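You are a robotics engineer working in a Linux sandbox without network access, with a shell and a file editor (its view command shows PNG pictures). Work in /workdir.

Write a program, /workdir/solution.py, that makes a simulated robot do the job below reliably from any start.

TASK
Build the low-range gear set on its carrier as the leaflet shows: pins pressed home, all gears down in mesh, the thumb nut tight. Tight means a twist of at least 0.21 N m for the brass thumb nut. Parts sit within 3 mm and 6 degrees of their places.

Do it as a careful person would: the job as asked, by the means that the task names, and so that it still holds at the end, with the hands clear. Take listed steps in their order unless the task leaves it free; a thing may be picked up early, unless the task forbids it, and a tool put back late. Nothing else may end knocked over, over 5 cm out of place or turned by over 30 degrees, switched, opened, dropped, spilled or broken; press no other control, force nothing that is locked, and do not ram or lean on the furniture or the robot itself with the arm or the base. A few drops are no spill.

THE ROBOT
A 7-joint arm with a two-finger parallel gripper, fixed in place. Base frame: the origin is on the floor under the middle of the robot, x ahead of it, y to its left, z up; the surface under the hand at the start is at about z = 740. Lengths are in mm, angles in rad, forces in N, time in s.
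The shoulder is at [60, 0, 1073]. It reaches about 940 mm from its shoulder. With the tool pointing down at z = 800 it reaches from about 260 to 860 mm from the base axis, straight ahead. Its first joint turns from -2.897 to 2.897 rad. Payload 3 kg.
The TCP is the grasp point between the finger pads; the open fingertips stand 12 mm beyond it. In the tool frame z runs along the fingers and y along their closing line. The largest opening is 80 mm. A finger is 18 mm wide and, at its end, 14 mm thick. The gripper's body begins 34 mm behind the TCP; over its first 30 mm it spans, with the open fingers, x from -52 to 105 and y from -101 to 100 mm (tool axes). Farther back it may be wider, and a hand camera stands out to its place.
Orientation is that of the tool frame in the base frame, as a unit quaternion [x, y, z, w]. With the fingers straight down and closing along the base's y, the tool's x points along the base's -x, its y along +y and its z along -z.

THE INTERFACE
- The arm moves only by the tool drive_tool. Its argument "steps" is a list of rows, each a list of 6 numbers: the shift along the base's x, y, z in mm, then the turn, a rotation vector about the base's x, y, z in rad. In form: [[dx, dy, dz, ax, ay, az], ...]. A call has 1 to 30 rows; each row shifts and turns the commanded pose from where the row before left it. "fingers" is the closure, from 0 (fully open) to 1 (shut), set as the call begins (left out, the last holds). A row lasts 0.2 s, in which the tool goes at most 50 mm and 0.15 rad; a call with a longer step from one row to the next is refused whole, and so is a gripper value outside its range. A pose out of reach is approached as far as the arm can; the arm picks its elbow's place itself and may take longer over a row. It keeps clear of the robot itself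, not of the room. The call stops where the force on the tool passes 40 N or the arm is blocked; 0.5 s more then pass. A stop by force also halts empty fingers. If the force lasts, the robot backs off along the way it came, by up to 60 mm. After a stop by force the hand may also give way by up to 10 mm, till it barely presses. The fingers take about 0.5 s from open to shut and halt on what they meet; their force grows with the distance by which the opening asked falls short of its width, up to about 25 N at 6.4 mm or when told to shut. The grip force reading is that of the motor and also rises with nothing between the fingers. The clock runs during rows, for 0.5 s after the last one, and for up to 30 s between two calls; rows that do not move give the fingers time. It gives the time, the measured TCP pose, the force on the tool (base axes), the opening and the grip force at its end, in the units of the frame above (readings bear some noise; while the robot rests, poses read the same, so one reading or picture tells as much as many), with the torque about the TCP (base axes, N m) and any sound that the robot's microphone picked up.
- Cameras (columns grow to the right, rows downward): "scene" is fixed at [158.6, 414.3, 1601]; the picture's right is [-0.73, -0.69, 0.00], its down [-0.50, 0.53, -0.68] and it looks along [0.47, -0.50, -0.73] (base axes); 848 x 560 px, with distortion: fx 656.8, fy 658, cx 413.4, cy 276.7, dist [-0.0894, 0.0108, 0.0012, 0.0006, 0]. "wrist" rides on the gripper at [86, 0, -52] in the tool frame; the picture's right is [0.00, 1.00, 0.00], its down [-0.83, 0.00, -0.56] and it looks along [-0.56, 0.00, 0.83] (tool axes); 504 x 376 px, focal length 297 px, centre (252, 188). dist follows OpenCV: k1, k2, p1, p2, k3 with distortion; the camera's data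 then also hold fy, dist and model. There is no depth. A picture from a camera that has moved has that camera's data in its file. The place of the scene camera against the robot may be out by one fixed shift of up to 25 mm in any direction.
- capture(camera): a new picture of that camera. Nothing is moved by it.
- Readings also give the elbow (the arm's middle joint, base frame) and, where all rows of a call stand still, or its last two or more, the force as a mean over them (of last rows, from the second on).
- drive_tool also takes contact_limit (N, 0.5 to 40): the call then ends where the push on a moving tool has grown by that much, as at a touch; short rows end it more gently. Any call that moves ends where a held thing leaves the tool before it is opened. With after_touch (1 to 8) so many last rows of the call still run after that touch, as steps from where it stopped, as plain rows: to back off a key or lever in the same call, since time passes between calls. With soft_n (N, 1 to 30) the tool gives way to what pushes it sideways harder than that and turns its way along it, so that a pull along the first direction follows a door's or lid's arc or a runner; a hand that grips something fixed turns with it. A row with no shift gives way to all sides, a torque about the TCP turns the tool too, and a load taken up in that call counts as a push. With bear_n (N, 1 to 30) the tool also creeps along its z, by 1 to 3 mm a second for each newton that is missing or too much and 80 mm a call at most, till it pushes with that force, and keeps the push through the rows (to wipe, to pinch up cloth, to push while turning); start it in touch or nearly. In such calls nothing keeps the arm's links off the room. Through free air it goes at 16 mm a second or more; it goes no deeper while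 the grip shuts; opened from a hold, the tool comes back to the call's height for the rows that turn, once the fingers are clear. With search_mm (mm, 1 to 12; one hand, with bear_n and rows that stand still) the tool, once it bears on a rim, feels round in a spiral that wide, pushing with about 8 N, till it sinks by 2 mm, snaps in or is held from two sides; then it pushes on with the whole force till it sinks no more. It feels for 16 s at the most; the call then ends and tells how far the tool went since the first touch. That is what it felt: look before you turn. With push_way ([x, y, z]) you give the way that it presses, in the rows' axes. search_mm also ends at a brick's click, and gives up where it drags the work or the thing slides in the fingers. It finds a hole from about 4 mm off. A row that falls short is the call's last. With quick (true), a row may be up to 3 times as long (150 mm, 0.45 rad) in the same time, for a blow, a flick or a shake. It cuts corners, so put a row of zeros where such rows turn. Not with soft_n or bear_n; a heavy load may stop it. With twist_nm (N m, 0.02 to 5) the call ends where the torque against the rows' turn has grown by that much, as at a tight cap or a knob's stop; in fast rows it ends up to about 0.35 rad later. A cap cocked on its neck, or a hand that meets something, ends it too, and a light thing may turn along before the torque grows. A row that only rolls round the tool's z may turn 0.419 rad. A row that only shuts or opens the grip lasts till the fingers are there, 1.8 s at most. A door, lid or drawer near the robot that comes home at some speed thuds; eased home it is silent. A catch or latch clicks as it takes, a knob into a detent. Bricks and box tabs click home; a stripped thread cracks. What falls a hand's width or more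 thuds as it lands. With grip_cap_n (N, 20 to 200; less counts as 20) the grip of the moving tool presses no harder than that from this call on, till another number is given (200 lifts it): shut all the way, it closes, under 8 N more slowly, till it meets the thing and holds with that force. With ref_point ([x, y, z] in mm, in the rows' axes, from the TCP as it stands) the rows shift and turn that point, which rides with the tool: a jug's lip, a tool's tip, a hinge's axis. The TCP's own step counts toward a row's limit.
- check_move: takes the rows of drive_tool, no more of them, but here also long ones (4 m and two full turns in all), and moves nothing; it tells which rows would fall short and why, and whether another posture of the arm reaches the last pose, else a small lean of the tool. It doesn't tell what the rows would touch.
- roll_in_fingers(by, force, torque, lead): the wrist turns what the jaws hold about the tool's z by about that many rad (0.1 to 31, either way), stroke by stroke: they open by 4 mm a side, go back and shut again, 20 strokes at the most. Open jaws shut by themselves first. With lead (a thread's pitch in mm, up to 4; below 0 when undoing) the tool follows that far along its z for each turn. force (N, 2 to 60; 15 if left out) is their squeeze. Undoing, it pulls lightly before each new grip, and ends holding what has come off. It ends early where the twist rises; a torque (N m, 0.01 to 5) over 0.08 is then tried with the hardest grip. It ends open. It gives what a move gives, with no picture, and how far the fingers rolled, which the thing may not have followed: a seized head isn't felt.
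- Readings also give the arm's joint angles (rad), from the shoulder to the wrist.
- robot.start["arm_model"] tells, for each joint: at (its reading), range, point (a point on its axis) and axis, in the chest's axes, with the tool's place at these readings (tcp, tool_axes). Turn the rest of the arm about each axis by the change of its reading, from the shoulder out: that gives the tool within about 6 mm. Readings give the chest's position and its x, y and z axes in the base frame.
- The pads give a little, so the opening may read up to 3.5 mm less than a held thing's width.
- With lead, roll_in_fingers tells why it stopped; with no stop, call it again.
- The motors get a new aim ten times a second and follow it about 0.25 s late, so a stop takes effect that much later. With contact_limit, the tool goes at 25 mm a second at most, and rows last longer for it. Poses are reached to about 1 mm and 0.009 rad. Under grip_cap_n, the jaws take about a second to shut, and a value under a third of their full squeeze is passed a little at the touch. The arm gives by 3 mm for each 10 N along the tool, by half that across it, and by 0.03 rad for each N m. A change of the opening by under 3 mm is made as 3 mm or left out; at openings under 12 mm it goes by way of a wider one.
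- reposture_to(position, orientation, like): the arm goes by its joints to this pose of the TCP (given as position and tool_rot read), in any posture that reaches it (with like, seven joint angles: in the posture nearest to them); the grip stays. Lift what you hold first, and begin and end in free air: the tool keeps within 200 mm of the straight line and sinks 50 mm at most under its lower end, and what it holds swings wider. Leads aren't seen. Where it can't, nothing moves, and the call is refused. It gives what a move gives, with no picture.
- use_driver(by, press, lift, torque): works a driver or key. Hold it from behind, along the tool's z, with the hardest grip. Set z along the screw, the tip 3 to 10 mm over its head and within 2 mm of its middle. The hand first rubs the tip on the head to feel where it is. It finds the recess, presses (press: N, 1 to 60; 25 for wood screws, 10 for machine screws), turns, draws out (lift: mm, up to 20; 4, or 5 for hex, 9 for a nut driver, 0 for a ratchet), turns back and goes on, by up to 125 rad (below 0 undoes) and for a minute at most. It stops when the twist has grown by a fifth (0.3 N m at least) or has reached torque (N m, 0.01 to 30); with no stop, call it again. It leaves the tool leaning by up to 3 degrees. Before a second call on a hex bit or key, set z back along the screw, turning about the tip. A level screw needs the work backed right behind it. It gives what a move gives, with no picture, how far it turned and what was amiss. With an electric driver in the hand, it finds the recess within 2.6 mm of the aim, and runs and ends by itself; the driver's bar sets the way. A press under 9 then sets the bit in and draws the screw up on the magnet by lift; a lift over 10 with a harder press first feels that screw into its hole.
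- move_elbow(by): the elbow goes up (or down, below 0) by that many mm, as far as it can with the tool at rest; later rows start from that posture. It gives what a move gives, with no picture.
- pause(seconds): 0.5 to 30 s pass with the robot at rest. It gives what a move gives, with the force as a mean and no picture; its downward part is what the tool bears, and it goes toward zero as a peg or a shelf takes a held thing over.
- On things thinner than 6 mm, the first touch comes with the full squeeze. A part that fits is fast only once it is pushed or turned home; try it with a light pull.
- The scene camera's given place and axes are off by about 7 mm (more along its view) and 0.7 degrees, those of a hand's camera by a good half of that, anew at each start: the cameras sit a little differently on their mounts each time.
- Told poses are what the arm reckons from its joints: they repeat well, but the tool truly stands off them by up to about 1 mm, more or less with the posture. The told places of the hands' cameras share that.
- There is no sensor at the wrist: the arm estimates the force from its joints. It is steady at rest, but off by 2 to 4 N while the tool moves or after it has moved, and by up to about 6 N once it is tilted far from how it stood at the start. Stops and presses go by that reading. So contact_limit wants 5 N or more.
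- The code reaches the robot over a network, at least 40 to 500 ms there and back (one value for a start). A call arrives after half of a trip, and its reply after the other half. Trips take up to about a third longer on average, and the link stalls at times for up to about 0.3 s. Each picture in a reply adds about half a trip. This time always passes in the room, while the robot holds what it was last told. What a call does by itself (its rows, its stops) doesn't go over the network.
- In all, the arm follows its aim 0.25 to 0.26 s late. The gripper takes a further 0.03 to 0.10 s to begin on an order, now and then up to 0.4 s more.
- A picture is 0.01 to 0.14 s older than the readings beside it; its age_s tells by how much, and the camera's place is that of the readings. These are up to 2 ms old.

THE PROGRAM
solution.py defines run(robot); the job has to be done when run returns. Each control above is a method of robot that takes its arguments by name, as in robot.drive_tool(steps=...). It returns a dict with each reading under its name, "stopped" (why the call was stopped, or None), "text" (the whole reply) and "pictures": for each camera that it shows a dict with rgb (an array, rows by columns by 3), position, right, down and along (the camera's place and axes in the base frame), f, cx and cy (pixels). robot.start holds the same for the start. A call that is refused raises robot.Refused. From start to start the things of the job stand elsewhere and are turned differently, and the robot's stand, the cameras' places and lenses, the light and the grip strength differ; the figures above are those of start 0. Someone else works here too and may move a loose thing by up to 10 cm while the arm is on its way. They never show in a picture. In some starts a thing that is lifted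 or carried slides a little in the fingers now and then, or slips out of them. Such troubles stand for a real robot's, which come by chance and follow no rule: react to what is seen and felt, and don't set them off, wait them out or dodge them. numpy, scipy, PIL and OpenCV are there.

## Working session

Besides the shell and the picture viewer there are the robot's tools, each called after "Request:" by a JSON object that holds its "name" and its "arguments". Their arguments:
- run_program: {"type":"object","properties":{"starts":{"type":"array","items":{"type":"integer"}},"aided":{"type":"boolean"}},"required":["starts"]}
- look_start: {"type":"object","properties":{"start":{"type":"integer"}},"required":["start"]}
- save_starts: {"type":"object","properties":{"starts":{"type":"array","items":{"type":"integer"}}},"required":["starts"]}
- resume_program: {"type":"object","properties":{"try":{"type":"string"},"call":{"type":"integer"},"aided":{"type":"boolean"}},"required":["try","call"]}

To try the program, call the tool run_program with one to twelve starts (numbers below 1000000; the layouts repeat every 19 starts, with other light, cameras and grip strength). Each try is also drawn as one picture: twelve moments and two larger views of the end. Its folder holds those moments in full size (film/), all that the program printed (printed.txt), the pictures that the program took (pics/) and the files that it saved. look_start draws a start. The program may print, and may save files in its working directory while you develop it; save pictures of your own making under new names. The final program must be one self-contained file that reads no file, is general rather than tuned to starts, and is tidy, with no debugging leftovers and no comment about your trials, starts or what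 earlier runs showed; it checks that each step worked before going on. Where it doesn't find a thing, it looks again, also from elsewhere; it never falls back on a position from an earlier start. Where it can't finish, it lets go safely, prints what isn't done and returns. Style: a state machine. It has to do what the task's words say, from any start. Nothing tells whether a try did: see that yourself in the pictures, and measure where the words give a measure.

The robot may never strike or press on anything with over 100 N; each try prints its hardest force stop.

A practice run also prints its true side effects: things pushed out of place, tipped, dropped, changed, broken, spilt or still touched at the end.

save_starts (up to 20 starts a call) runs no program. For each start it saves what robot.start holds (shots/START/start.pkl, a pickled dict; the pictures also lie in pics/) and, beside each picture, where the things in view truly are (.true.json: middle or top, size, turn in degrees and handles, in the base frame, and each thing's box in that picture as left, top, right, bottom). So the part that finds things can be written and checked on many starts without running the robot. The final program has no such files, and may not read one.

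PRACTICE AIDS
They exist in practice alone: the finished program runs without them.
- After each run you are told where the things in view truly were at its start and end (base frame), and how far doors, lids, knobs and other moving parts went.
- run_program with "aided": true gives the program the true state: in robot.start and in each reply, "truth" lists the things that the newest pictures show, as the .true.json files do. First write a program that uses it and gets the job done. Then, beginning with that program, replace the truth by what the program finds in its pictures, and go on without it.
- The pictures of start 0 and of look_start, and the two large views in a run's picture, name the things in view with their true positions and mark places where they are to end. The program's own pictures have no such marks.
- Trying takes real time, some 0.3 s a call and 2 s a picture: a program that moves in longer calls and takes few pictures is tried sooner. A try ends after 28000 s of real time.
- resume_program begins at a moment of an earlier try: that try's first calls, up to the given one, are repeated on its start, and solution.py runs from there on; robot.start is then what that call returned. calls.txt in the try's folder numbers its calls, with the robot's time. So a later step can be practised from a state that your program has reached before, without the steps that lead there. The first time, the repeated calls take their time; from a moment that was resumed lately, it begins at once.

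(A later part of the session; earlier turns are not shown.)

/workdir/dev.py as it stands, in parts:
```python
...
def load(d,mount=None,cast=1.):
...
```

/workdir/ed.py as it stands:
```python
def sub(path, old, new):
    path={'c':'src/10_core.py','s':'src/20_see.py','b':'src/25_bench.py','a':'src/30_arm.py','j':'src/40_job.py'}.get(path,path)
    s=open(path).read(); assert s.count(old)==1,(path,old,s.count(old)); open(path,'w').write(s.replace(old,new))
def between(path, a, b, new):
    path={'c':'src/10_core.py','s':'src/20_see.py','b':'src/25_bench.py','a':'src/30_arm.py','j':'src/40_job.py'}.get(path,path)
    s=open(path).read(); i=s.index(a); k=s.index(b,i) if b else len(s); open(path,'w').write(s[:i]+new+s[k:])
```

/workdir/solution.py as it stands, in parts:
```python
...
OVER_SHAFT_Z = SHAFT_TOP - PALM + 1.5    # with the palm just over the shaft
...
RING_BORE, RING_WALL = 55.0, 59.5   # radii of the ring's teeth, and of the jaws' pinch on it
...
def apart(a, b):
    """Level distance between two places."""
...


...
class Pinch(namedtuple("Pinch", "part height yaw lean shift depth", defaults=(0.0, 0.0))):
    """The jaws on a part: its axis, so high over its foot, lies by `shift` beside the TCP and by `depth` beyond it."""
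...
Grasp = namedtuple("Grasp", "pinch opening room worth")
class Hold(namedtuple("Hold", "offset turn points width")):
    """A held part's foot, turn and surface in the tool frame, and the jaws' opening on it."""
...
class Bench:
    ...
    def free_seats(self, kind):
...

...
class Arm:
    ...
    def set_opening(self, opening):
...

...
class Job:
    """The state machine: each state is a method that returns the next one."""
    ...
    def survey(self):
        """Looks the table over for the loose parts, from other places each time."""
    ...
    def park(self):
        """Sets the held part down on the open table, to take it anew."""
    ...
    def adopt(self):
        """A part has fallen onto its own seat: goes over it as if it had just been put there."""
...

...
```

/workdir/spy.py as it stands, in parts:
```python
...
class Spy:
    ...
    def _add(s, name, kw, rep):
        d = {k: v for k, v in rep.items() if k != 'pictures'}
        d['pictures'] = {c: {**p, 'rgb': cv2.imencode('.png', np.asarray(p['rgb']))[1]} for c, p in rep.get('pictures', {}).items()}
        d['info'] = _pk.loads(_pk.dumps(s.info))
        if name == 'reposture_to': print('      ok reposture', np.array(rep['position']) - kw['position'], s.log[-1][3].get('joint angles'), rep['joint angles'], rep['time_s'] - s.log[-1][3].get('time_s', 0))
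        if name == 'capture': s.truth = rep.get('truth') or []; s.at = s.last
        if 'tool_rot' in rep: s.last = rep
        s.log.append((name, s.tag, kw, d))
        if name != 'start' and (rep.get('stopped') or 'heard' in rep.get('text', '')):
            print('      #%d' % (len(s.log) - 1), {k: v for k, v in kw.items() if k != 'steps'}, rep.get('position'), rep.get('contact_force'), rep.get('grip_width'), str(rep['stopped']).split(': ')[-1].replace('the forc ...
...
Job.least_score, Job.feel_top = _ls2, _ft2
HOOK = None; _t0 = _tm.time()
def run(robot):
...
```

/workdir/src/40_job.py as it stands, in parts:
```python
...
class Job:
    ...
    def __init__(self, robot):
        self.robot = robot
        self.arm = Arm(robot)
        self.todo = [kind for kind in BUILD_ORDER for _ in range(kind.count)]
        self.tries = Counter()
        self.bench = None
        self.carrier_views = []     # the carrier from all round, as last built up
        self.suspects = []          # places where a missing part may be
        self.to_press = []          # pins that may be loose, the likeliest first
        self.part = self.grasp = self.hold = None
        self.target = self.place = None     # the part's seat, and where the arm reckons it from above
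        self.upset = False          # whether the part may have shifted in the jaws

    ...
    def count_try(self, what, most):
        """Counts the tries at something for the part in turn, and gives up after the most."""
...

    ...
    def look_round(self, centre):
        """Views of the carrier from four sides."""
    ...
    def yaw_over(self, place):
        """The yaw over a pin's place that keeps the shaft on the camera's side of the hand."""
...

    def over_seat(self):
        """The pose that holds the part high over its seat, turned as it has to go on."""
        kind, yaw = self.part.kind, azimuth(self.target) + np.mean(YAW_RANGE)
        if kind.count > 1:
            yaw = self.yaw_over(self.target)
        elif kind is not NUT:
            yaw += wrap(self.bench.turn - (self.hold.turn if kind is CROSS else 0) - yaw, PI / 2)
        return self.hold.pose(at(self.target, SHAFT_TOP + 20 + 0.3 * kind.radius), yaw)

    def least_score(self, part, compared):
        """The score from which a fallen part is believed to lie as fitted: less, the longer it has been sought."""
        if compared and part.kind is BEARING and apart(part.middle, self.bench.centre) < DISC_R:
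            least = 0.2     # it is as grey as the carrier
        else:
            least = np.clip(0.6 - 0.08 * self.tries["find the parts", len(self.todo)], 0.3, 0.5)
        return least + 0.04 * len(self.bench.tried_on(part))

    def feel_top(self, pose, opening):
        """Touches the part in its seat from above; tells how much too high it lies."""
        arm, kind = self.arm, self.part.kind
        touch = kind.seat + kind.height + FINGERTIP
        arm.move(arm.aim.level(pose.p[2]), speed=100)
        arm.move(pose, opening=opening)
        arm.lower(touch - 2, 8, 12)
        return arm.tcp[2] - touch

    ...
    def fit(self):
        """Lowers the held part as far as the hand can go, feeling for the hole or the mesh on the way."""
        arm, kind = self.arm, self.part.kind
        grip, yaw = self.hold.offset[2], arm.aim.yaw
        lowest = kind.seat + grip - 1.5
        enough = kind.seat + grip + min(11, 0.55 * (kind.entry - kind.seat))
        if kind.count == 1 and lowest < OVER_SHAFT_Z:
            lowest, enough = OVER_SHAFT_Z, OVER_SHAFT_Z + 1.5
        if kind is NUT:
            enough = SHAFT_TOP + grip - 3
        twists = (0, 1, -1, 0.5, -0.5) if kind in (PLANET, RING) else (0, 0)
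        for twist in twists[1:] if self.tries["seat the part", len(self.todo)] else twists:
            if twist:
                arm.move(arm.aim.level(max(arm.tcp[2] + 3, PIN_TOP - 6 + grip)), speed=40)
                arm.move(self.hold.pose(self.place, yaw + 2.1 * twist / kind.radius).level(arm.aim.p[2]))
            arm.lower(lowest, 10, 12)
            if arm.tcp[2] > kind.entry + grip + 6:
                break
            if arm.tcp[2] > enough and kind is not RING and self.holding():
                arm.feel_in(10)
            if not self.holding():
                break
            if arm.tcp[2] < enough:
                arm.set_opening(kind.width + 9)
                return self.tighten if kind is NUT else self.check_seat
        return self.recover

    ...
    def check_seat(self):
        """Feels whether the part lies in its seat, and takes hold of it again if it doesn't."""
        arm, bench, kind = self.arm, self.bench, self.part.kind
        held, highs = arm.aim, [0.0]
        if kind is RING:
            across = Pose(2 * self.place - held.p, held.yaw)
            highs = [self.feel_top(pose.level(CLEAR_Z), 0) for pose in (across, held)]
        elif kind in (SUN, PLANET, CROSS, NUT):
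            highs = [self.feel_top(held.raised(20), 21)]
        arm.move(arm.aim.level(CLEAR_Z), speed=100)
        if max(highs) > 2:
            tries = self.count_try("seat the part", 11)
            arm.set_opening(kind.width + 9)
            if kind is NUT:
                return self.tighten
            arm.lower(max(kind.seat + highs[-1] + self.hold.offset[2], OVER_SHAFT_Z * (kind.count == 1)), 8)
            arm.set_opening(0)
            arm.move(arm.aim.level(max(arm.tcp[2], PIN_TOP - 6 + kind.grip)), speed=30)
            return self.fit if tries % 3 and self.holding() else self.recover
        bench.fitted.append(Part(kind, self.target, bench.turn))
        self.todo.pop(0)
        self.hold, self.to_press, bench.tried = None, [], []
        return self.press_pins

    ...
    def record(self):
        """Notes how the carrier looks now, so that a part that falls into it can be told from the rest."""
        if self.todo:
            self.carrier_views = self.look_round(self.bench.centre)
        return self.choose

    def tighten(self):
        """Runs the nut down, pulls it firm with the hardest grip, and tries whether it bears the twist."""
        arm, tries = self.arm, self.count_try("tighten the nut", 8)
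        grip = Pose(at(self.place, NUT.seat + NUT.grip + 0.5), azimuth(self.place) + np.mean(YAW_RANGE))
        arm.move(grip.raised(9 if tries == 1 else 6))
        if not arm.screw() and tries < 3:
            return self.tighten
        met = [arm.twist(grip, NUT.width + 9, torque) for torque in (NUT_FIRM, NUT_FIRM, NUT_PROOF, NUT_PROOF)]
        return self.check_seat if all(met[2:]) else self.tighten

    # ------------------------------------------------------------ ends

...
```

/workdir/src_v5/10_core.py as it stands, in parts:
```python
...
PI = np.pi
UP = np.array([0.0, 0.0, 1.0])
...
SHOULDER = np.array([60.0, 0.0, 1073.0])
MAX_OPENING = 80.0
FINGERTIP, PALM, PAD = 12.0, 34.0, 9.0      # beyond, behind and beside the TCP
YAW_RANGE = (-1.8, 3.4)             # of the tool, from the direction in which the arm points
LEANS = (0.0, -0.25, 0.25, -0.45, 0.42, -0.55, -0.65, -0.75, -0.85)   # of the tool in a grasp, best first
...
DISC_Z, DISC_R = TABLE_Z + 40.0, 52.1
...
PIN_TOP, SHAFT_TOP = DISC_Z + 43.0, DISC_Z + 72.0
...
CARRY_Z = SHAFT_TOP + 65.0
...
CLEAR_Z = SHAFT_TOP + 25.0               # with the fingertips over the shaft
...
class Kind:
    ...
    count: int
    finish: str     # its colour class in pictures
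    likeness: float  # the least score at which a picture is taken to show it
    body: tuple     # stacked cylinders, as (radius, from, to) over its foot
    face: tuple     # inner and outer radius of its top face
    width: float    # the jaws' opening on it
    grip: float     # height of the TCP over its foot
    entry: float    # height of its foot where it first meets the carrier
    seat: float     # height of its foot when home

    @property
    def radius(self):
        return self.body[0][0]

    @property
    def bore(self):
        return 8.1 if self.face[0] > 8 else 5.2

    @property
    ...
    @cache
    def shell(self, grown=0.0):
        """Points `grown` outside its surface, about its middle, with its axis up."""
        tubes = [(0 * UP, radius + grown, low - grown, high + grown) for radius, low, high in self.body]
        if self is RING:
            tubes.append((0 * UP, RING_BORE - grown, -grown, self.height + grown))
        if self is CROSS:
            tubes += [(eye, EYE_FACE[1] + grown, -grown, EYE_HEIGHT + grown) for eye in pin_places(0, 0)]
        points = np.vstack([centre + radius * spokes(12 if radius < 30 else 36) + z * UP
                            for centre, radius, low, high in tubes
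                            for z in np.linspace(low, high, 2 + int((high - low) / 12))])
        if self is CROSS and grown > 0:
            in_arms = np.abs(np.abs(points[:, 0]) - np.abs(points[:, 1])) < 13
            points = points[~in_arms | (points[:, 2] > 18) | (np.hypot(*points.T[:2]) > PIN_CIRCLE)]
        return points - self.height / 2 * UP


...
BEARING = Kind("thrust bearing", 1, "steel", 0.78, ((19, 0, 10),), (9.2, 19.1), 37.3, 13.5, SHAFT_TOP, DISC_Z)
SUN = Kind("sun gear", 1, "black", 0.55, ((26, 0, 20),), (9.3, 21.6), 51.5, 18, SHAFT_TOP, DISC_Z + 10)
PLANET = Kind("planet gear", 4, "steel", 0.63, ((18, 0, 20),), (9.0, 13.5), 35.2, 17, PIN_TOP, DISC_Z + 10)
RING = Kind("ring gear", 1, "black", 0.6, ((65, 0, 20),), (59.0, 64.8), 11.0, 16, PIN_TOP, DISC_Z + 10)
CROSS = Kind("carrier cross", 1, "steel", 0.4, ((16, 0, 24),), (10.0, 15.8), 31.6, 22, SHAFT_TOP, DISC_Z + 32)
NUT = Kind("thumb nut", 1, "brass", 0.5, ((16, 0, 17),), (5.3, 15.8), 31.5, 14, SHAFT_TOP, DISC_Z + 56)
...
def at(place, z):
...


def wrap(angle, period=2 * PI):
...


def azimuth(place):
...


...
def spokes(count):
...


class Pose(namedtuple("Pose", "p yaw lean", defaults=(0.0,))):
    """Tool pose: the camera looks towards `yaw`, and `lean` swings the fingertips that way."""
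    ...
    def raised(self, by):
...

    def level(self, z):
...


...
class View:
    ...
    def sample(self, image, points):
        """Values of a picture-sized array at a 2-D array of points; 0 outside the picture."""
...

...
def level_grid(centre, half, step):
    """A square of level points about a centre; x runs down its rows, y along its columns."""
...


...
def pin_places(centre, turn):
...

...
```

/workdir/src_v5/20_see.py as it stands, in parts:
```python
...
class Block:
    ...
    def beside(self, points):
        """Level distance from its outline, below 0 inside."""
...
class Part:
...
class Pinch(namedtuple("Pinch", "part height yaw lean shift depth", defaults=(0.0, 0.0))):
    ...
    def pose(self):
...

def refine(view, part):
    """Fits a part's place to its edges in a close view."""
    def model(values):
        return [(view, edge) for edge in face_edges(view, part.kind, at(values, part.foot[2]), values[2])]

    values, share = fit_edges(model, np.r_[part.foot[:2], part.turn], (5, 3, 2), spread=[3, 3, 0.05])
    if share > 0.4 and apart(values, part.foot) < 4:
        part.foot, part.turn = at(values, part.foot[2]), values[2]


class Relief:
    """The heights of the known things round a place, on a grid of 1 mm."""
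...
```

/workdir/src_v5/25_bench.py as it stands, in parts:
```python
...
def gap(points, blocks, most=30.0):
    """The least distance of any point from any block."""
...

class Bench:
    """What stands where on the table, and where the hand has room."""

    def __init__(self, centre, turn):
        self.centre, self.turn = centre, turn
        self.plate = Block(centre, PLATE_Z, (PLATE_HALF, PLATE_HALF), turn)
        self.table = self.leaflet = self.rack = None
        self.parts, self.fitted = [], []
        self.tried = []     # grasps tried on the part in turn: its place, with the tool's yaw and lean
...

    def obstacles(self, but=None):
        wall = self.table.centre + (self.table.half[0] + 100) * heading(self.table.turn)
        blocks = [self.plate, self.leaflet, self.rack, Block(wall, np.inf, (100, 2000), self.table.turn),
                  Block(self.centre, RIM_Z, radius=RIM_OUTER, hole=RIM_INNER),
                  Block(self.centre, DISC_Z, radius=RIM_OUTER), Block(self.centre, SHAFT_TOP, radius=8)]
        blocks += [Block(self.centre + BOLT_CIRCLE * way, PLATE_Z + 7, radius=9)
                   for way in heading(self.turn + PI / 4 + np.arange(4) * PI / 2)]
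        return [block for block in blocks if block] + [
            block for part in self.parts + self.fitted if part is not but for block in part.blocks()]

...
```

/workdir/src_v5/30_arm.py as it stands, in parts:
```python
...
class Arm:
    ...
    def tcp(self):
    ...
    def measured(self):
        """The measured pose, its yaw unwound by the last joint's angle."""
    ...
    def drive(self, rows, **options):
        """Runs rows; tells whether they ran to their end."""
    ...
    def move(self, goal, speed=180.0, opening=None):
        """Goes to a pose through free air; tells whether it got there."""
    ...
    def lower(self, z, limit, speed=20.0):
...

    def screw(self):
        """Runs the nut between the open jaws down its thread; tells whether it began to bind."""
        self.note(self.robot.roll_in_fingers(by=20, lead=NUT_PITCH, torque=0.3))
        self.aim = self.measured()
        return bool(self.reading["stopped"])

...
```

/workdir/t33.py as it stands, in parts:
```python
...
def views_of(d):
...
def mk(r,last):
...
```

```bash
cd /workdir && grep -n "turn" src/20_see.py | head -50; cat ed.py; awk 'length>120{print FILENAME": "FNR": "$0}' src/*.py; sed -n '/^class Part/,/^class Pinch/p' src/20_see.py | head -75
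```

```text
10:    turn: float = 0.0
16:        return (points - self.centre) @ heading([self.turn, self.turn + PI / 2]).T
22:        return np.maximum(out - self.radius, self.hole - out)
27:        foot = at(self.centre, TABLE_Z) + local @ heading([self.turn, self.turn + PI / 2])
28:        return np.vstack([foot, foot[(local[:, 0] > 0) | (not self.wedge)] + (self.top - TABLE_Z) * UP])
33:        return np.where(self.beside(points) < 0, TABLE_Z + rise * (min(self.top, SURVEY_Z) - TABLE_Z), TABLE_Z)
40:        return np.maximum(self.beside(points), above)
47:    return (values.sum(0) / np.maximum(seen.sum(0), 1)).astype(np.float32), values.max(0)
50:def match_rectangle(image, grid, half, turns):
51:    """The rectangle that is high inside and low around: its middle, turn and contrast."""
55:    for turn in turns:
56:        gap = Block(np.zeros(3), 0, half, turn).beside(patch)
60:            best = (grid.reshape(-1, 3)[score.argmax()], turn, score.max())
61:    return best
75:    middle, turn, contrast = match_rectangle(covered, grid, LEAFLET_HALF, forward + np.arange(-0.5, 0.5, 0.02))
76:    return table, fit_leaflet(views, middle, turn) if contrast > 0.35 else None
79:def fit_leaflet(views, middle, turn):
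88:        return list(product(views, edges))
90:    values, _ = fit_edges(model, np.r_[middle[:2], turn], (12, 6, 3, 2), spread=[8, 8, 0.05])
91:    return Block(at(values, TABLE_Z), LEAFLET_Z, LEAFLET_HALF, values[2], wedge=True)
97:    middle, turn, contrast = match_rectangle(wood, grid, RACK_HALF, np.arange(0, PI, 0.05))
98:    return fit_rack(views, Block(middle, RACK_Z, RACK_HALF, turn))[0] if contrast > 0.45 else None
108:                if (view.place - rack.centre) @ heading(rack.turn + k * PI / 2) > RACK_HALF[k % 2]:
113:    values, share = fit_edges(model, np.r_[rack.centre[:2], rack.turn], (10, 6, 3, 2), spread=[5, 5, 0.05])
114:    return Block(at(values, RACK_Z), RACK_Z, RACK_HALF, values[2]), share
123:    turn: float = 0.0
131:        return self.foot + self.kind.height / 2 * self.axis
136:        return Rotation.from_euler("zyz", [self.turn - towards, np.arccos(self.axis[2]), towards]).as_matrix()
140:        return self.middle + self.kind.shell() @ self.axes.T
144:        return (np.arctan2(-self.axis @ heading(yaw), self.axis[2]) + 1) % (2 * PI) - 1
148:            return [self]
150:        return [part for part in ways if part.axis[2] > -0.3]
155:            turn, points = np.arctan2(self.axis[1], self.axis[0]), self.points
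156:            half = np.abs((points - self.middle) @ heading([turn, turn + PI / 2]).T).max(0)
157:            return [Block(self.middle, points[:, 2].max(), tuple(half), turn)]
161:            blocks += [Block(self.foot, self.foot[2] + EYE_HEIGHT, (PIN_CIRCLE, 0), self.turn + k * PI / 4, EYE_FACE[1])
163:        return blocks
183:        return abs(self.part.axis @ heading(self.yaw + PI / 2))
187:        return self.askew > 0.9 and self.part.kind is not RING
192:        return kind.height if self.endwise else kind.width
199:        return part.foot + self.height * part.axis + (part.kind is RING) * RING_WALL * wall
212:            return Pose(tcp, self.yaw, lean), self.width
213:        return Pose(tcp + (y.max() + y.min()) / 2 * axes[:, 1], self.yaw, lean), max(np.ptp(y), self.width)
217:        return self.jaws()[0]
222:        return (20 * min(self.askew, np.sqrt(1.0001 - self.askew ** 2)) + 3 * self.endwise
230:            return 0.0, False
237:        return float(np.clip(upright + quarters * PI / 2, least, max(LEANS))), quarters == 0 and upright <= max(LEANS) + slack
241:    return at(rack.centre + slot * heading(rack.turn), RACK_FLOOR)
248:    return bool(lights) and np.median([hole.mean() / np.median(wood) for hole, wood in lights]) > 0.46
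261:    return [tuple(index) for index in np.argwhere(tops)]
def sub(path, old, new):
    path={'c':'src/10_core.py','s':'src/20_see.py','b':'src/25_bench.py','a':'src/30_arm.py','j':'src/40_job.py'}.get(path,path)
    s=open(path).read(); assert s.count(old)==1,(path,old,s.count(old)); open(path,'w').write(s.replace(old,new))
def between(path, a, b, new):
    path={'c':'src/10_core.py','s':'src/20_see.py','b':'src/25_bench.py','a':'src/30_arm.py','j':'src/40_job.py'}.get(path,path)
    s=open(path).read(); i=s.index(a); k=s.index(b,i) if b else len(s); open(path,'w').write(s[:i]+new+s[k:])
src/20_see.py: 237:         return float(np.clip(upright + quarters * PI / 2, least, max(LEANS))), quarters == 0 and upright <= max(LEANS) + slack
src/20_see.py: 273:     kernel = sum(weight * zone / max(zone.sum(), 1) for weight, zone in ((0.5, on), (0.5, rim), (-0.8, around), (-0.6, bore)))
src/25_bench.py: 150:         least = gap(body, [block for block in obstacles if block.beside(pose.p) < (300 if block.top > CARRY_Z else 170)])
src/40_job.py: 418:         print(f"Stopped: {why}. Not done:", ", ".join(left + [f"{self.loose_pins} x pin to press home"] * (self.loose_pins > 0)))
class Part:
    kind: Kind
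    foot: np.ndarray    # the middle of its lower face
    turn: float = 0.0
    score: float = 1.0
    slot: float = None  # a pin's place along the rack
    stray: bool = False  # whether it is anywhere but upright on the mat or in the rack
    axis: np.ndarray = field(default_factory=UP.copy)

    @property
    def middle(self):
        return self.foot + self.kind.height / 2 * self.axis

    @property
    def axes(self):
        towards = np.arctan2(self.axis[1], self.axis[0])
        return Rotation.from_euler("zyz", [self.turn - towards, np.arccos(self.axis[2]), towards]).as_matrix()

    @property
    def points(self):
        return self.middle + self.kind.shell() @ self.axes.T

    def tilt(self, yaw):
        """How far its top leans towards the camera of a hand with that yaw, from -1 up."""
        return (np.arctan2(-self.axis @ heading(yaw), self.axis[2]) + 1) % (2 * PI) - 1

    def either_way_up(self):
        if self.kind in (BUSH, CROSS):
            return [self]
        ways = [self, replace(self, foot=2 * self.middle - self.foot, axis=-self.axis)]
        return [part for part in ways if part.axis[2] > -0.3]

    def blocks(self):
        kind = self.kind
        if self.axis[2] < 1:
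            turn, points = np.arctan2(self.axis[1], self.axis[0]), self.points
            half = np.abs((points - self.middle) @ heading([turn, turn + PI / 2]).T).max(0)
            return [Block(self.middle, points[:, 2].max(), tuple(half), turn)]
        blocks = [Block(self.foot, self.foot[2] + top, radius=radius, hole=RING_BORE if kind is RING else -np.inf)
                  for radius, _, top in kind.body]
        if kind is CROSS:
            blocks += [Block(self.foot, self.foot[2] + EYE_HEIGHT, (PIN_CIRCLE, 0), self.turn + k * PI / 4, EYE_FACE[1])
                       for k in (-1, 1)]
        return blocks

    def pinches(self):
        """The plain ways to take it between the jaws: across its axis or, if it lies, from end to end."""
        kind = self.kind
        heights = (kind.grip, 48, 34, 26) if kind is PIN and self.stray else (kind.grip,)
        for lean, yaw in product(LEANS, yaws_at(self.foot, np.arctan2(self.axis[1], self.axis[0]), PI / 32)):
            askew = abs(self.axis @ heading(yaw + PI / 2))
            if askew < 0.32:
                yield from (Pinch(part, height, yaw, lean) for part in self.either_way_up() for height in heights)
            elif askew > 0.98 and kind in (PIN, BUSH):
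                yield Pinch(self, kind.height / 2, yaw, lean)


class Pinch(namedtuple("Pinch", "part height yaw lean shift depth", defaults=(0.0, 0.0))):
```

```bash
cd /workdir && sed -n 225,237p src/20_see.py && sed -n 268,274p src/20_see.py && cat > e1.py <<'E'
from ed import *
sub('c','''    seat: float     # height of its foot when home
''','''    seat: float     # height of its foot when home
    teeth: int = 1
''')
sub('c','''    @cache
    def shell''','''    @property
    def pitch(self):
        """The angle from tooth to tooth."""
        return 2 * PI / self.teeth

    @cache
    def shell''')
sub('c','51.5, 18, SHAFT_TOP, DISC_Z + 10)','51.5, 18, SHAFT_TOP, DISC_Z + 10, 24)')
sub('c','35.2, 17, PIN_TOP, DISC_Z + 10)','35.2, 17, PIN_TOP, DISC_Z + 10, 16)')
sub('c','11.0, 16, PIN_TOP, DISC_Z + 10)','11.0, 16, PIN_TOP, DISC_Z + 10, 56)')
sub('c','''MAX_OPENING = 80.0
''','''MAX_OPENING, ASTRIDE_SHAFT = 80.0, 21.0     # openings of the jaws
''')
sub('s','''def refine(view, part):
    """Fits a part's place to its edges in a close view."""''','''def tooth_angle(views, gear):
    """The direction of one of a gear's teeth; they show as light ridges round its top face."""
    kind, per_tooth = gear.kind, 8
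    radii = kind.face[0] - np.array([0.5, 1.0, 1.5]) if kind is RING else kind.face[1] + np.array([1.0, 1.5, 2.0])
    centres = level_grid(gear.foot + (kind.height - 0.7) * UP, 2, 0.5).reshape(-1, 1, 1, 3)
    points = np.vstack(centres + radii[:, None, None] * spokes(per_tooth * kind.teeth))
    ridges = 0
    for view in views:
        light = view.sample(np.log(view.rgb.mean(2) + 15), points)
        light -= gaussian_filter1d(light, 0.75 * per_tooth, axis=1, mode="wrap")
        ridges += np.tanh(light / 0.3) * (view.sample(view.free, points) > 0.99)
    waves = ridges.reshape(len(centres), -1, per_tooth).sum(1) @ np.exp(2j * PI * np.arange(per_tooth) / per_tooth)
    return float(np.angle(waves[np.abs(waves).argmax()])) / kind.teeth


def refine(view, part):
    """Fits a part's place and turn to a close view."""''')
sub('s','''        part.foot, part.turn = at(values, part.foot[2]), values[2]
''','''        part.foot, part.turn = at(values, part.foot[2]), values[2]
    if part.kind is RING:
        part.turn = tooth_angle([view], part)
''')
sub('s','''        return float(np.clip(upright + quarters * PI / 2, least, max(LEANS))), quarters == 0 and upright <= max(LEANS) + slack
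''','''        lean = float(np.clip(upright + quarters * PI / 2, least, max(LEANS)))
        return lean, quarters == 0 and upright <= max(LEANS) + slack
''')
sub('s','''    kernel = sum(weight * zone / max(zone.sum(), 1) for weight, zone in ((0.5, on), (0.5, rim), (-0.8, around), (-0.6, bore)))
''','''    zones = ((0.5, on), (0.5, rim), (-0.8, around), (-0.6, bore))
    kernel = sum(weight * zone / max(zone.sum(), 1) for weight, zone in zones)
''')
sub('b','''        least = gap(body, [block for block in obstacles if block.beside(pose.p) < (300 if block.top > CARRY_Z else 170)])
''','''        near = [block for block in obstacles if block.beside(pose.p) < (300 if block.top > CARRY_Z else 170)]
        least = gap(body, near)
''')
sub('b','''    def obstacles(self, but=None):''','''    def mesh(self, views):
        """How the teeth of the gears on the carrier stand."""
        def phase(kind, place):
            return (tooth_angle(views, Part(kind, at(place, kind.seat))) - self.turn) / kind.pitch

        planets = np.array([phase(PLANET, place) for place in pin_places(self.centre, self.turn)])
        return Mesh(phase(SUN, self.centre), planets, phase(RING, self.centre))

    def obstacles(self, but=None):''')
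sub('b','''class Bench:''','''class Mesh(namedtuple("Mesh", "sun planets ring")):
    """The gears' turns against the carrier, counted in teeth."""

    @property
    def play(self):
        """How far each planet is turned from the middle of its play against the sun gear."""
        return wrap(self.planets + self.sun - 0.5, 1)

    @property
    def best_ring(self):
        """The turn at which the ring's teeth meet the gaps of all the planets."""
        return (self.play.max() + self.play.min()) / 2 - self.sun

    @property
    def binds(self):
        """Whether the ring has taken a planet by the wrong tooth, which strains that planet's pin."""
        return np.ptp(self.play - wrap(self.planets - self.ring - 0.5, 1)) > 0.5


class Bench:''')
sub('a','''    def screw(self):''','''    def rub_round(self, turns):
        """Bears on what the fingertips touch, and turns by each of the angles."""
        self.drive([self.STILL] * 3 + [[0, 0, 0, 0, 0, turn / 6] for turn in turns for _ in range(6)], bear_n=8)
        self.aim = self.measured()

    def screw(self):''')
between('j','    def over_seat(self):','    def least_score','''    def seat_yaw(self, kind, seat):
        """The yaw at which the fingers have the most room at a part's seat."""
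        if kind.count > 1:
            return self.yaw_over(seat)
        yaw = azimuth(seat) + np.mean(YAW_RANGE)
        return yaw if kind is NUT else yaw + wrap(self.bench.turn - yaw, PI / 2)

    def over_seat(self):
        """The pose that holds the part high over its seat, turned as it has to go on."""
        kind = self.part.kind
        yaw = self.seat_yaw(kind, self.target)
        if kind is CROSS:
            yaw += wrap(-self.hold.turn, PI / 2)
        elif kind is RING:
            yaw += wrap(self.mesh.best_ring * RING.pitch - self.hold.turn, RING.pitch)
        return self.hold.pose(at(self.target, SHAFT_TOP + 20 + 0.3 * kind.radius), yaw)

''')
sub('j','''        self.suspects = []          # places''','''        self.mesh = None            # how the gears' teeth stand
        self.suspects = []          # places''')
between('j','    def feel_top(self','    # -----','''    def feel_top(self, kind, pose, opening):
        """Touches a part in its seat from above; tells how much too high it lies."""
        arm, touch = self.arm, kind.seat + kind.height + FINGERTIP
        arm.move(arm.aim.level(pose.p[2]), speed=100)
        arm.move(pose, opening=opening)
        arm.lower(touch - 2, 8, 12)
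        return arm.tcp[2] - touch

    def ring_binds(self):
        """Looks whether the ring has gone on by a wrong tooth, and comes back."""
        here = self.arm.aim
        self.mesh = self.bench.mesh(self.look_round(self.bench.centre))
        self.arm.move(here)
        return self.mesh.binds

''')
sub('j','''        twists = (0, 1, -1, 0.5, -0.5) if kind in (PLANET, RING) else (0, 0)
''','''        twists = (0, 0.5, 0.25, 0.75, 1) if kind in (PLANET, RING) else (0, 0)      # in teeth
''')
sub('j','''                arm.move(self.hold.pose(self.place, yaw + 2.1 * twist / kind.radius).level(arm.aim.p[2]))
''','''                turned = roomiest + wrap(yaw + twist * kind.pitch - roomiest, kind.pitch)
                arm.move(self.hold.pose(self.place, turned).level(arm.aim.p[2]))
''')
sub('j','''        grip, yaw = self.hold.offset[2], arm.aim.yaw
''','''        grip, yaw, roomiest = self.hold.offset[2], arm.aim.yaw, self.seat_yaw(kind, self.target)
''')
sub('j','self.feel_top(pose.level(CLEAR_Z), 0)','self.feel_top(kind, pose.level(CLEAR_Z), 0)')
sub('j','self.feel_top(held.raised(20), 21)','self.feel_top(kind, held.raised(20), ASTRIDE_SHAFT)')
sub('j','        if max(highs) > 2:\n','        if max(highs) > 2 or (kind is RING and self.ring_binds()):\n')
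sub('j','"""Feels whether the part lies in its seat, and','"""Tries whether the part lies in its seat, and')
sub('j','''            self.carrier_views = self.look_round(self.bench.centre)
        return self.choose
''','''            self.carrier_views = self.look_round(self.bench.centre)
        return self.take_up_play if self.todo[:1] == [RING] else self.choose

    def take_up_play(self):
        """Turns the sun gear by the fingertips till the planets' teeth all stand alike, ready for the ring."""
        arm, centre = self.arm, self.bench.centre
        self.mesh = self.bench.mesh(self.carrier_views)
        if np.ptp(self.mesh.play) < 0.2 or self.count_try("turn the gears", np.inf) > 2:
            return self.choose
        if self.feel_top(SUN, Pose(at(centre, CLEAR_Z), self.seat_yaw(SUN, centre) - 0.12), ASTRIDE_SHAFT) < 2:
            arm.rub_round([SUN.pitch, -SUN.pitch / 5])
        arm.move(arm.aim.level(CLEAR_Z), speed=100)
        return self.press_pins
''')
sub('j','''        print(f"Stopped: {why}. Not done:", ", ".join(left + [f"{self.loose_pins} x pin to press home"] * (self.loose_pins > 0)))
''','''        left += [f"{self.loose_pins} x pin to press home"] if self.loose_pins else []
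        print(f"Stopped: {why}. Not done: {', '.join(left)}.")
''')
s=open('spy.py').read()
s=s.replace("HOOK = None;","""_bm = Bench.mesh
def _bm2(s, v): m = _bm(s, v); print('      MESH play', (m.play * 100).round(), 'ring play', (100 * wrap(m.planets - m.ring - .5, 1)).round(), 'best %.2f ring %.2f' % (m.best_ring % 1, m.ring % 1), m.binds); return m
Bench.mesh = _bm2
HOOK = None;""")
open('spy.py','w').write(s)
E
python3 e1.py && cat > t35.py <<'E'
from t33 import *
for d in sorted(glob.glob('runs/02*_start*')+glob.glob('runs/041*')+glob.glob('runs/051*')):
    try: V=list(views_of(d))
    except Exception: continue
    for k,(i,t,r,last) in enumerate(V):
        if t=='record' and k>=3 and all(x[1]=='record' for x in V[k-3:k+1]) and r['info'].get('left') ==2:
            B=Bench(r['info']['centre'],r['info']['turn']); t0=time.time(); m=B.mesh([mk(*x[2:]) for x in V[k-3:k+1]])
            R=[x for x in r.get('truth') or [] if x['name']=='ring gear']
            print(d,i,m.play,wrap(m.planets-m.ring-.5,1),m.binds,'%.2f'%wrap(m.ring-(np.radians(R[0]['yaw'])-B.turn)/RING.pitch,1) if R else '','%.2fs'%(time.time()-t0))
E
python3 t35.py
```

```text
    @property
    def parking(self):
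        """The lean at which to set the part down, and whether it then stands."""
        if self.endwise:
            return 0.0, False
        upright = self.lean - self.part.tilt(self.yaw)
        least = 0.88 - np.arccos((8 - self.height) / 69)    # any further, and the gripper's plug meets the table
        slack = 0.0 if self.part.kind is PIN else 0.5       # from this much tilt, the part rocks upright
        if self.part.kind is CROSS and self.part.axis[2] < 0:
            least, slack = -1.57, 1.2                       # stood on two arms, it topples onto its foot
        quarters = max(np.ceil((least - slack - upright) / (PI / 2)), 0)
        return float(np.clip(upright + quarters * PI / 2, least, max(LEANS))), quarters == 0 and upright <= max(LEANS) + slack
    radius = np.linalg.norm(level_grid(np.zeros(3), outer + 8, step), axis=-1)
    on = (radius > inner + 0.5) & (radius < outer - 0.5)
    rim = on & (radius > outer - 4)
    around = (radius > outer + 1.5) & (radius < outer + 7)
    bore = radius < 0.72 * inner
    kernel = sum(weight * zone / max(zone.sum(), 1) for weight, zone in ((0.5, on), (0.5, rim), (-0.8, around), (-0.6, bore)))
    seen = view.sample(view.free, grid)
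runs/029_start12 555 [0.14 0.16 0.04 0.08] [-0.08 -0.06 -0.17 -0.14] False -0.05 0.22s
runs/029_start17 529 [ 0.22 -0.28  0.14  0.18] [-0.14  0.37 -0.21 -0.17] True -0.07 0.21s
runs/029_start3 460 [ 0.08  0.19 -0.08 -0.13] [ 0.05  0.17 -0.1  -0.16] False -0.02 0.19s
runs/029_start5 502 [-0.21 -0.17  0.22  0.23] [ 0.31  0.35 -0.26 -0.24] True -0.02 0.21s
runs/041_start38 530 [-0.05 -0.09 -0.05  0.13] [-0.04 -0.08 -0.05  0.13] False  0.20s
runs/041_start39 556 [-0.01  0.15 -0.06 -0.11] [-0.02  0.13 -0.07 -0.12] False  0.20s
runs/041_start40 490 [ 0.13 -0.02  0.07  0.22] [-0.08 -0.23 -0.13  0.01] False  0.19s
runs/041_start41 574 [ 0.14  0.26 -0.31  0.1 ] [-0.18 -0.06  0.37 -0.22] True  0.20s
runs/051_start42 915 [ 0.13  0.02 -0.11  0.03] [ 0.11 -0.   -0.13  0.01] False  0.21s
runs/051_start43 654 [-0.23  0.19  0.06  0.18] [ 0.43 -0.16 -0.28 -0.16] True  0.20s
runs/051_start44 526 [-0.1  -0.02  0.15  0.22] [-0.2  -0.12  0.05  0.12] False  0.21s
runs/051_start46 501 [-0.26  0.18  0.08  0.17] [ 0.41 -0.16 -0.25 -0.16] True  0.20s
runs/051_start48 518 [-0.05  0.12  0.05 -0.1 ] [-0.06  0.12  0.04 -0.1 ] False  0.20s
```

```bash
cd /workdir && python3 - <<'E'
from ed import *
sub('b','''        return np.ptp(self.play - wrap(self.planets - self.ring - 0.5, 1)) > 0.5
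''','''        ring_play = wrap(self.planets - self.ring - 0.5, 1)
        return np.ptp(self.play - ring_play) > 0.5 or np.abs(ring_play).max() > 0.4
''')
import pickle,numpy as np
T=[]
for s,c in ((45,524),(49,519)):
    r=pickle.load(open(f'runs/051_start{s}/log.pkl','rb'))[c][3]; i=r['info']
    T.append((r['position'],i['centre'].tolist(),float(i['turn']),i['mount'].tolist(),i['cast'].tolist()))
open('exp7.py','w').write('\nTAB = %r\n'%T+'''
ROUNDS = 3
def _resume(self):
    pos, centre, turn, mount, cast = min(TAB, key=lambda t: apart(t[0], self.arm.tcp))
    self.arm.mount, self.arm.cast = np.array(mount), np.array(cast); self.bench = B = Bench(np.array(centre), turn)
    while len(self.todo) > 3:
        kind = self.todo.pop(0); B.fitted.append(Part(kind, B.free_seats(kind)[0], turn))
    self.arm.heard["snap"] = 3; self.rounds = 0
    self.survey(); B.parts = [p for p in B.parts if p.kind is not RING]
    self.target = self.place = B.free_seats(RING)[0]; self.part = Part(RING, self.target)
    self.grasp = Grasp(Pinch(self.part, 16, self.seat_yaw(RING, self.target), 0.0), 29, 10, 10)
    return self.adopt
_resume.__name__ = 'locate_carrier'; Job.locate_carrier = _resume
def HOOK(job, name, state):
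    arm = job.arm
    if state and state.__name__ == 'record' and len(job.todo) == 2:
        job.rounds += 1
        if job.rounds >= ROUNDS: return None
        job.tries.clear(); job.bench.fitted.pop(); job.todo.insert(0, RING); job.adopt()
        arm.lower(OVER_SHAFT_Z, 8); arm.set_opening(0); arm.move(arm.aim.raised(60), speed=30)
        job.hold = Hold(np.array([0, -RING_WALL, 29.5]), 0.0, RING.shell() + [0, -RING_WALL, 19.5], arm.opening); print('LIFTED', arm.opening)
        job.upset = False; job.park(); arm.move(arm.aim.level(CARRY_Z)); return job.press_pins
    return state
''')
E
cat src/*.py spy.py exp7.py | sed 's/np.ptp(self.mesh.play) < 0.2 or self.count_try("turn the gears", np.inf) > 2/self.count_try("turn the gears", np.inf) > 1/' > solution.py; python3 -c "import solution"
```

```text
(no output)
```

Request:
{"name": "resume_program", "arguments": {"try": "051_start45", "call": 524, "aided": true}}

```text
start 45: the program ran to its end; ended at 947 s after 15 calls; force stops 0; side effects: none; picture: runs/054_start45/film.png
truly, at the start (base frame, mm): bronze bush middle [545.0, -340.0, 756.0], turned 102.0 degrees; planet gear middle [829.0, -362.0, 750.0], turned 32.0 degrees; bronze bush middle [474.0, -105.0, 756.0], turned -13.0 degrees; planet gear middle [806.0, -287.0, 750.0], turned -171.0 degrees; bronze bush middle [606.0, -200.0, 756.0], turned 14.0 degrees; planet gear middle [517.0, -452.0, 750.0], turned 175.0 degrees; bronze bush middle [459.0, -234.0, 756.0], turned -21.0 degrees; planet gear middle [660.0, -430.0, 750.0], turned -98.0 degrees; thrust bearing middle [553.0, 282.0, 745.0], turned -114.0 degrees; sun gear middle [733.0, -63.0, 750.0], turned -164.0 degrees; ring gear middle [407.0, 78.0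, 750.0], turned -93.0 degrees; carrier cross middle [411.0, 260.0, 752.0], turned 119.0 degrees; planet pin middle [713.0, -205.0, 770.0], turned -94.0 degrees; planet pin middle [709.0, -249.0, 770.0], turned -94.0 degrees; planet pin middle [706.0, -293.0, 770.0], turned -94.0 degrees; planet pin middle [703.0, -337.0, 770.0], turned -94.0 degrees
truly, at the end (base frame, mm): bronze bush middle [637.0, -59.0, 796.0], turned 91.0 degrees; planet gear middle [638.0, -2.0, 800.0], turned 54.0 degrees; bronze bush middle [582.0, -58.0, 796.0], turned -105.0 degrees; planet gear middle [582.0, -2.0, 800.0], turned -32.0 degrees; bronze bush middle [638.0, -2.0, 796.0], turned 94.0 degrees; planet gear middle [637.0, -60.0, 800.0], turned 179.0 degrees; bronze bush middle [582.0, -2.0, 796.0], turned 141.0 degrees; planet gear middle [582.0, -59.0, 800.0], turned -167.0 degrees; sun gear middle [610.0, -30.0, 800.0], turned 32.0 degrees; ring gear middle [611.0, -31.0, 800.0], turned -102.0 degrees; carrier cross middle [411.0, 260.0, 752.0], turned 119.0 degrees; planet pin middle [637.0, -59.0, 796.0], turned -101.0 degrees; planet pin middle [638.0, -2.0, 796.0], turned -30.0 degrees; planet pin middle [582.0, -2.0, 796.0], turned 78.0 degrees; planet pin middle [582.0, -58.0, 796.0], turned -169.0 degrees; brass thumb nut middle [670.0, 409.0, 748.0], turned -170.0 degrees
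```

```bash
cd /workdir; cut -c1-190 runs/054_start45/printed.txt | head -90
```

```text
   3 #0 locate_carrier pin 17
  27 #15 adopt ring gear 3
Traceback (most recent call last):
  File "solution.py", line 1786, in run
    state = state(); nxt = state and state.__name__
  File "solution.py", line 1637, in adopt
    return self.check_seat if self.travel(self.over_seat(), kind.width + 9) else self.survey
                                          ~~~~~~~~~~~~~~^^
  File "solution.py", line 1390, in over_seat
    yaw += wrap(self.mesh.best_ring * RING.pitch - self.hold.turn, RING.pitch)
                ^^^^^^^^^^^^^^^^^^^
AttributeError: 'NoneType' object has no attribute 'best_ring'

                                                                                                                                                                                              
```

```bash
cd /workdir && sed -i 's/self.rounds = 0/self.rounds = 0; self.mesh = Mesh(0, np.zeros(4), 0)/' exp7.py; cat > mk7.sh <<'E'
cat src/*.py spy.py exp7.py | sed 's/np.ptp(self.mesh.play) < 0.2 or self.count_try("turn the gears", np.inf) > 2/self.count_try("turn the gears", np.inf) > 1/' > solution.py; python3 -c "import solution"
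E
sh mk7.sh
```

```text
(no output)
```

Request:
{"name": "resume_program", "arguments": {"try": "051_start45", "call": 524, "aided": true}}

```text
start 45: the program ran to its end; ended at 2215 s after 599 calls; force stops 2, the hardest at 40 N; side effects: none; picture: runs/055_start45/film.png
truly, at the start (base frame, mm): bronze bush middle [545.0, -340.0, 756.0], turned 102.0 degrees; planet gear middle [829.0, -362.0, 750.0], turned 32.0 degrees; bronze bush middle [474.0, -105.0, 756.0], turned -13.0 degrees; planet gear middle [806.0, -287.0, 750.0], turned -171.0 degrees; bronze bush middle [606.0, -200.0, 756.0], turned 14.0 degrees; planet gear middle [517.0, -452.0, 750.0], turned 175.0 degrees; bronze bush middle [459.0, -234.0, 756.0], turned -21.0 degrees; planet gear middle [660.0, -430.0, 750.0], turned -98.0 degrees; thrust bearing middle [553.0, 282.0, 745.0], turned -114.0 degrees; sun gear middle [733.0, -63.0, 750.0], turned -164.0 degrees; ring gear middle [407.0, 78.0, 750.0], turned -93.0 degrees; carrier cross middle [411.0, 260.0, 752.0], turned 119.0 degrees; planet pin middle [713.0, -205.0, 770.0], turned -94.0 degrees; planet pin middle [709.0, -249.0, 770.0], turned -94.0 degrees; planet pin middle [706.0, -293.0, 770.0], turned -94.0 degrees; planet pin middle [703.0, -337.0, 770.0], turned -94.0 degrees
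truly, at the end (base frame, mm): bronze bush middle [637.0, -59.0, 796.0], turned 90.0 degrees; planet gear middle [639.0, -2.0, 800.0], turned 44.0 degrees; bronze bush middle [582.0, -58.0, 796.0], turned -104.0 degrees; planet gear middle [582.0, -2.0, 800.0], turned -44.0 degrees; bronze bush middle [638.0, -2.0, 796.0], turned 92.0 degrees; planet gear middle [637.0, -60.0, 800.0], turned 171.0 degrees; bronze bush middle [582.0, -2.0, 796.0], turned 138.0 degrees; planet gear middle [582.0, -59.0, 800.0], turned -175.0 degrees; thrust bearing middle [610.0, -30.0, 785.0], turned -139.0 degrees; sun gear middle [610.0, -30.0, 800.0], turned 37.0 degrees; ring gear middle [611.0, -31.0, 800.0], turned -105.0 degrees; carrier cross middle [411.0, 260.0, 752.0], turned 119.0 degrees; planet pin middle [638.0, -59.0, 796.0], turned -101.0 degrees; planet pin middle [582.0, -2.0, 796.0], turned 78.0 degrees; planet pin middle [582.0, -58.0, 796.0], turned -169.0 degrees; brass thumb nut middle [670.0, 409.0, 748.0], turned -170.0 degrees
```

```bash
cd /workdir; cut -c1-150 runs/055_start45/printed.txt | head -110
```

```text
   3 #0 locate_carrier pin 17
  29 #15 adopt ring gear 3
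  35 #18 check_seat ring gear 3
      MESH play [  3.  19.  21. -44.] ring play [-21.  -5.  -3.  32.] best 0.75 ring 0.11 True
      ok highs [-0.2  0. ]
      FELL [] from [609.6 -28.9 790. ] centre [609.6 -28.9 780. ]
  89 #39 recover ring gear 3
  90 #40 survey ring gear 3
 114 #55 examine ring gear 3
      seen ring gear [609.6 -28.9 800. ] tilt 0 score 0.58 true ([611.0, -31.0, 800.0], 0)
 145 #66 adopt ring gear 3
 155 #69 check_seat ring gear 3
      MESH play [  3.  12.  21. -41.] ring play [-17.  -9.  -0.  38.] best 0.72 ring 0.03 True
      ok highs [-0.4 -0.4]
      FELL [] from [609.6 -28.9 790. ] centre [609.6 -28.9 780. ]
 204 #90 recover ring gear 3
 206 #91 survey ring gear 3
 231 #106 examine ring gear 3
      seen ring gear [609.6 -28.9 800. ] tilt 0 score 0.29 true ([611.0, -30.0, 800.0], 0)
 273 #122 examine ring gear 3
      seen ring gear [609.6 -28.9 800. ] tilt 0 score 0.58 true ([611.0, -30.0, 800.0], 0)
 317 #133 adopt ring gear 3
 333 #136 check_seat ring gear 3
      MESH play [  6.   6.  17. -39.] ring play [-11. -10.   1.  45.] best 0.68 ring 0.95 True
      #155 {'fingers': 1.0} [611.7, 30.8, 821.6] [0.3, -1.7, 0.6] 0.0 passed its limit at 40 N (the  
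      ok highs [ 0.  -0.1]
      FELL [] from [609.6 -28.9 790. ] centre [609.6 -28.9 780. ]
 402 #157 recover ring gear 3
 403 #158 survey ring gear 3
 433 #173 examine ring gear 3
      seen ring gear [609.6 -28.9 800. ] tilt 0 score 0.25 true ([612.0, -30.0, 800.0], 0)
 474 #189 examine ring gear 3
      ok reposture [-0.1  0.4 -0.4] [-0.527, 0.524, 0.712, 1.85, -0.415, 0.922, -2.882] [0.035, 0.412, 0.084, 1.866, -0.033, 0.864, -3.124] 2.0
      seen ring gear [609.6 -28.9 800. ] tilt 0 score 0.57 true ([612.0, -30.0, 800.0], 0)
 519 #202 adopt ring gear 3
 533 #205 check_seat ring gear 3
      MESH play [  3.   5.  21. -38.] ring play [-13. -11.   5.  46.] best 0.68 ring 0.92 True
      #224 {'fingers': 1.0} [611.9, 30.0, 821.7] [0.9, -1.5, 0.8] 0.0 passed its limit at 40 N (the  
      ok highs [-0.3 -0.2]
      FELL [] from [609.6 -28.9 790. ] centre [609.6 -28.9 780. ]
 591 #226 recover ring gear 3
 593 #227 survey ring gear 3
      ok reposture [ 0.  -0.5  0.2] None [-0.597, 0.209, 0.037, 1.906, -0.014, 1.028, 0.007] 1437.8
 625 #243 examine ring gear 3
      seen ring gear [609.6 -28.9 800. ] tilt 0 score 0.58 true ([612.0, -30.0, 800.0], 0)
 660 #254 adopt ring gear 3
      ok reposture [-0.2  0.3  0.1] [-0.836, 0.269, 0.796, 2.196, -0.265, 0.777, -2.81] [-0.073, 0.188, 0.021, 2.201, 0.003, 0.757, -3.002] 2.09999999
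 679 #259 check_seat ring gear 3
      MESH play [  0.   6.  21. -39.] ring play [-14.  -8.   7.  47.] best 0.65 ring 0.88 True
      ok highs [-0.2 -0.3]
      FELL [] from [609.6 -28.9 790. ] centre [609.6 -28.9 780. ]
 743 #280 recover ring gear 3
 744 #281 survey ring gear 3
      ok reposture [ 0.3  0.1 -0.1] None [-0.792, 0.213, -0.073, 1.901, 0.009, 1.035, 0.0] 1554.4
 775 #297 examine ring gear 3
      seen ring gear [609.6 -28.9 800. ] tilt 0 score 0.30 true ([612.0, -31.0, 800.0], 0)
 823 #313 examine ring gear 3
      ok reposture [-0.1  0.  -0.4] [-0.744, 0.447, 0.904, 2.04, -0.447, 0.869, -2.847] [0.082, 0.284, 0.031, 2.059, -0.003, 0.803, -3.147] 2.29999999
      seen ring gear [609.6 -28.9 800. ] tilt 0 score 0.57 true ([612.0, -31.0, 800.0], 0)
 873 #326 adopt ring gear 3
 886 #329 check_seat ring gear 3
      MESH play [ -2.   1.  20. -43.] ring play [-13. -10.   9.  46.] best 0.60 ring 0.83 True
      ok highs [-0.3 -0.3]
      FELL [] from [609.6 -28.9 790. ] centre [609.6 -28.9 780. ]
 951 #350 recover ring gear 3
 952 #351 survey ring gear 3
      ok reposture [-0.4 -0.1 -0.3] None [-0.548, 0.134, -0.168, 2.011, 0.017, 0.995, -0.019] 1705.4
 988 #367 examine ring gear 3
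      seen ring gear [609.6 -28.9 800. ] tilt 0 score 0.24 true ([612.0, -30.0, 800.0], 0)
1036 #383 examine ring gear 3
      ok reposture [0.6 0.  0.6] [-0.6, 0.545, 0.796, 1.866, -0.473, 0.932, -2.841] [0.03, 0.4, 0.093, 1.883, -0.033, 0.859, -3.122] 2.0
      seen ring gear [609.6 -28.9 800. ] tilt 0 score 0.58 true ([612.0, -30.0, 800.0], 0)
1078 #396 adopt ring gear 3
1094 #399 check_seat ring gear 3
      #405 {'contact_limit': 8} [611.6, 30.5, 821.7] [0.9, -1.7, 1.6] 0.0 changed by as much as was aske 
      MESH play [ -2.  -4.  16. -43.] ring play [ -7.  -9.  11. -48.] best 0.52 ring 0.71 True
      ok highs [-0.2 -0.3]
      FELL [] from [609.6 -28.9 790. ] centre [609.6 -28.9 780. ]
1163 #420 recover ring gear 3
1164 #421 survey ring gear 3
      ok reposture [-0.4 -0.3 -0.1] None [-0.595, 0.206, 0.037, 1.909, -0.019, 1.025, 0.01] 1858.4
1192 #437 examine ring gear 3
      seen ring gear [609.6 -28.9 800. ] tilt 0 score 0.57 true ([612.0, -30.0, 800.0], 0)
1224 #448 adopt ring gear 3
      ok reposture [ 0.4  0.1 -0.2] [-0.826, 0.26, 0.784, 2.201, -0.26, 0.768, -2.817] [-0.173, 0.187, 0.12, 2.204, -0.026, 0.749, -2.981] 2.0
1240 #453 check_seat ring gear 3
      MESH play [ -2.  -1.  16. -43.] ring play [-10.  -9.   8.  49.] best 0.50 ring 0.71 True
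      ok highs [-0.1 -0.2]
      FELL [] from [609.6 -28.9 790. ] centre [609.6 -28.9 780. ]
1308 #474 recover ring gear 3
1309 #475 survey ring gear 3
      ok reposture [-0.3 -0.3  0.1] None [-0.791, 0.211, -0.079, 1.902, 0.021, 1.037, -0.016] 1972.4
1334 #491 examine ring gear 3
      seen ring gear [609.6 -28.9 800. ] tilt 0 score 0.57 true ([612.0, -30.0, 800.0], 0)
1363 #502 adopt ring gear 3
      ok reposture [-0.3  0.5 -0.1] [-0.887, 0.283, 0.848, 2.196, -0.304, 0.778, -2.786] [-0.079, 0.187, 0.028, 2.204, -0.012, 0.75, -2.99] 2.19999999
1380 #507 check_seat ring gear 3
      MESH play [ -3.  -2.  18. -43.] ring play [-10.  -9.  11. -50.] best 0.48 ring 0.68 True
      ok highs [-0.4 -0.3]
      FELL [] from [609.6 -28.9 790. ] centre [609.6 -28.9 780. ]
1448 #528 recover ring gear 3
1449 #529 survey ring gear 3
      ok reposture [-0.2 -0.4  0.2] None [-0.545, 0.134, -0.175, 2.009, 0.028, 0.998, -0.023] 2086.9
1475 #545 examine ring gear 3
      seen ring gear [609.6 -28.9 800. ] tilt 0 score 0.24 true ([612.0, -30.0, 800.0], 0)
1508 #561 examine ring gear 3
      ok reposture [-0.1  0.2  0.2] [-0.606, 0.553, 0.806, 1.859, -0.492, 0.935, -2.833] [0.04, 0.401, 0.082, 1.883, -0.044, 0.853, -3.115] 2.0
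      seen ring gear [609.6 -28.9 800. ] tilt 0 score 0.57 true ([612.0, -30.0, 800.0], 0)
1546 #574 adopt ring gear 3
1556 #577 check_seat ring gear 3
```

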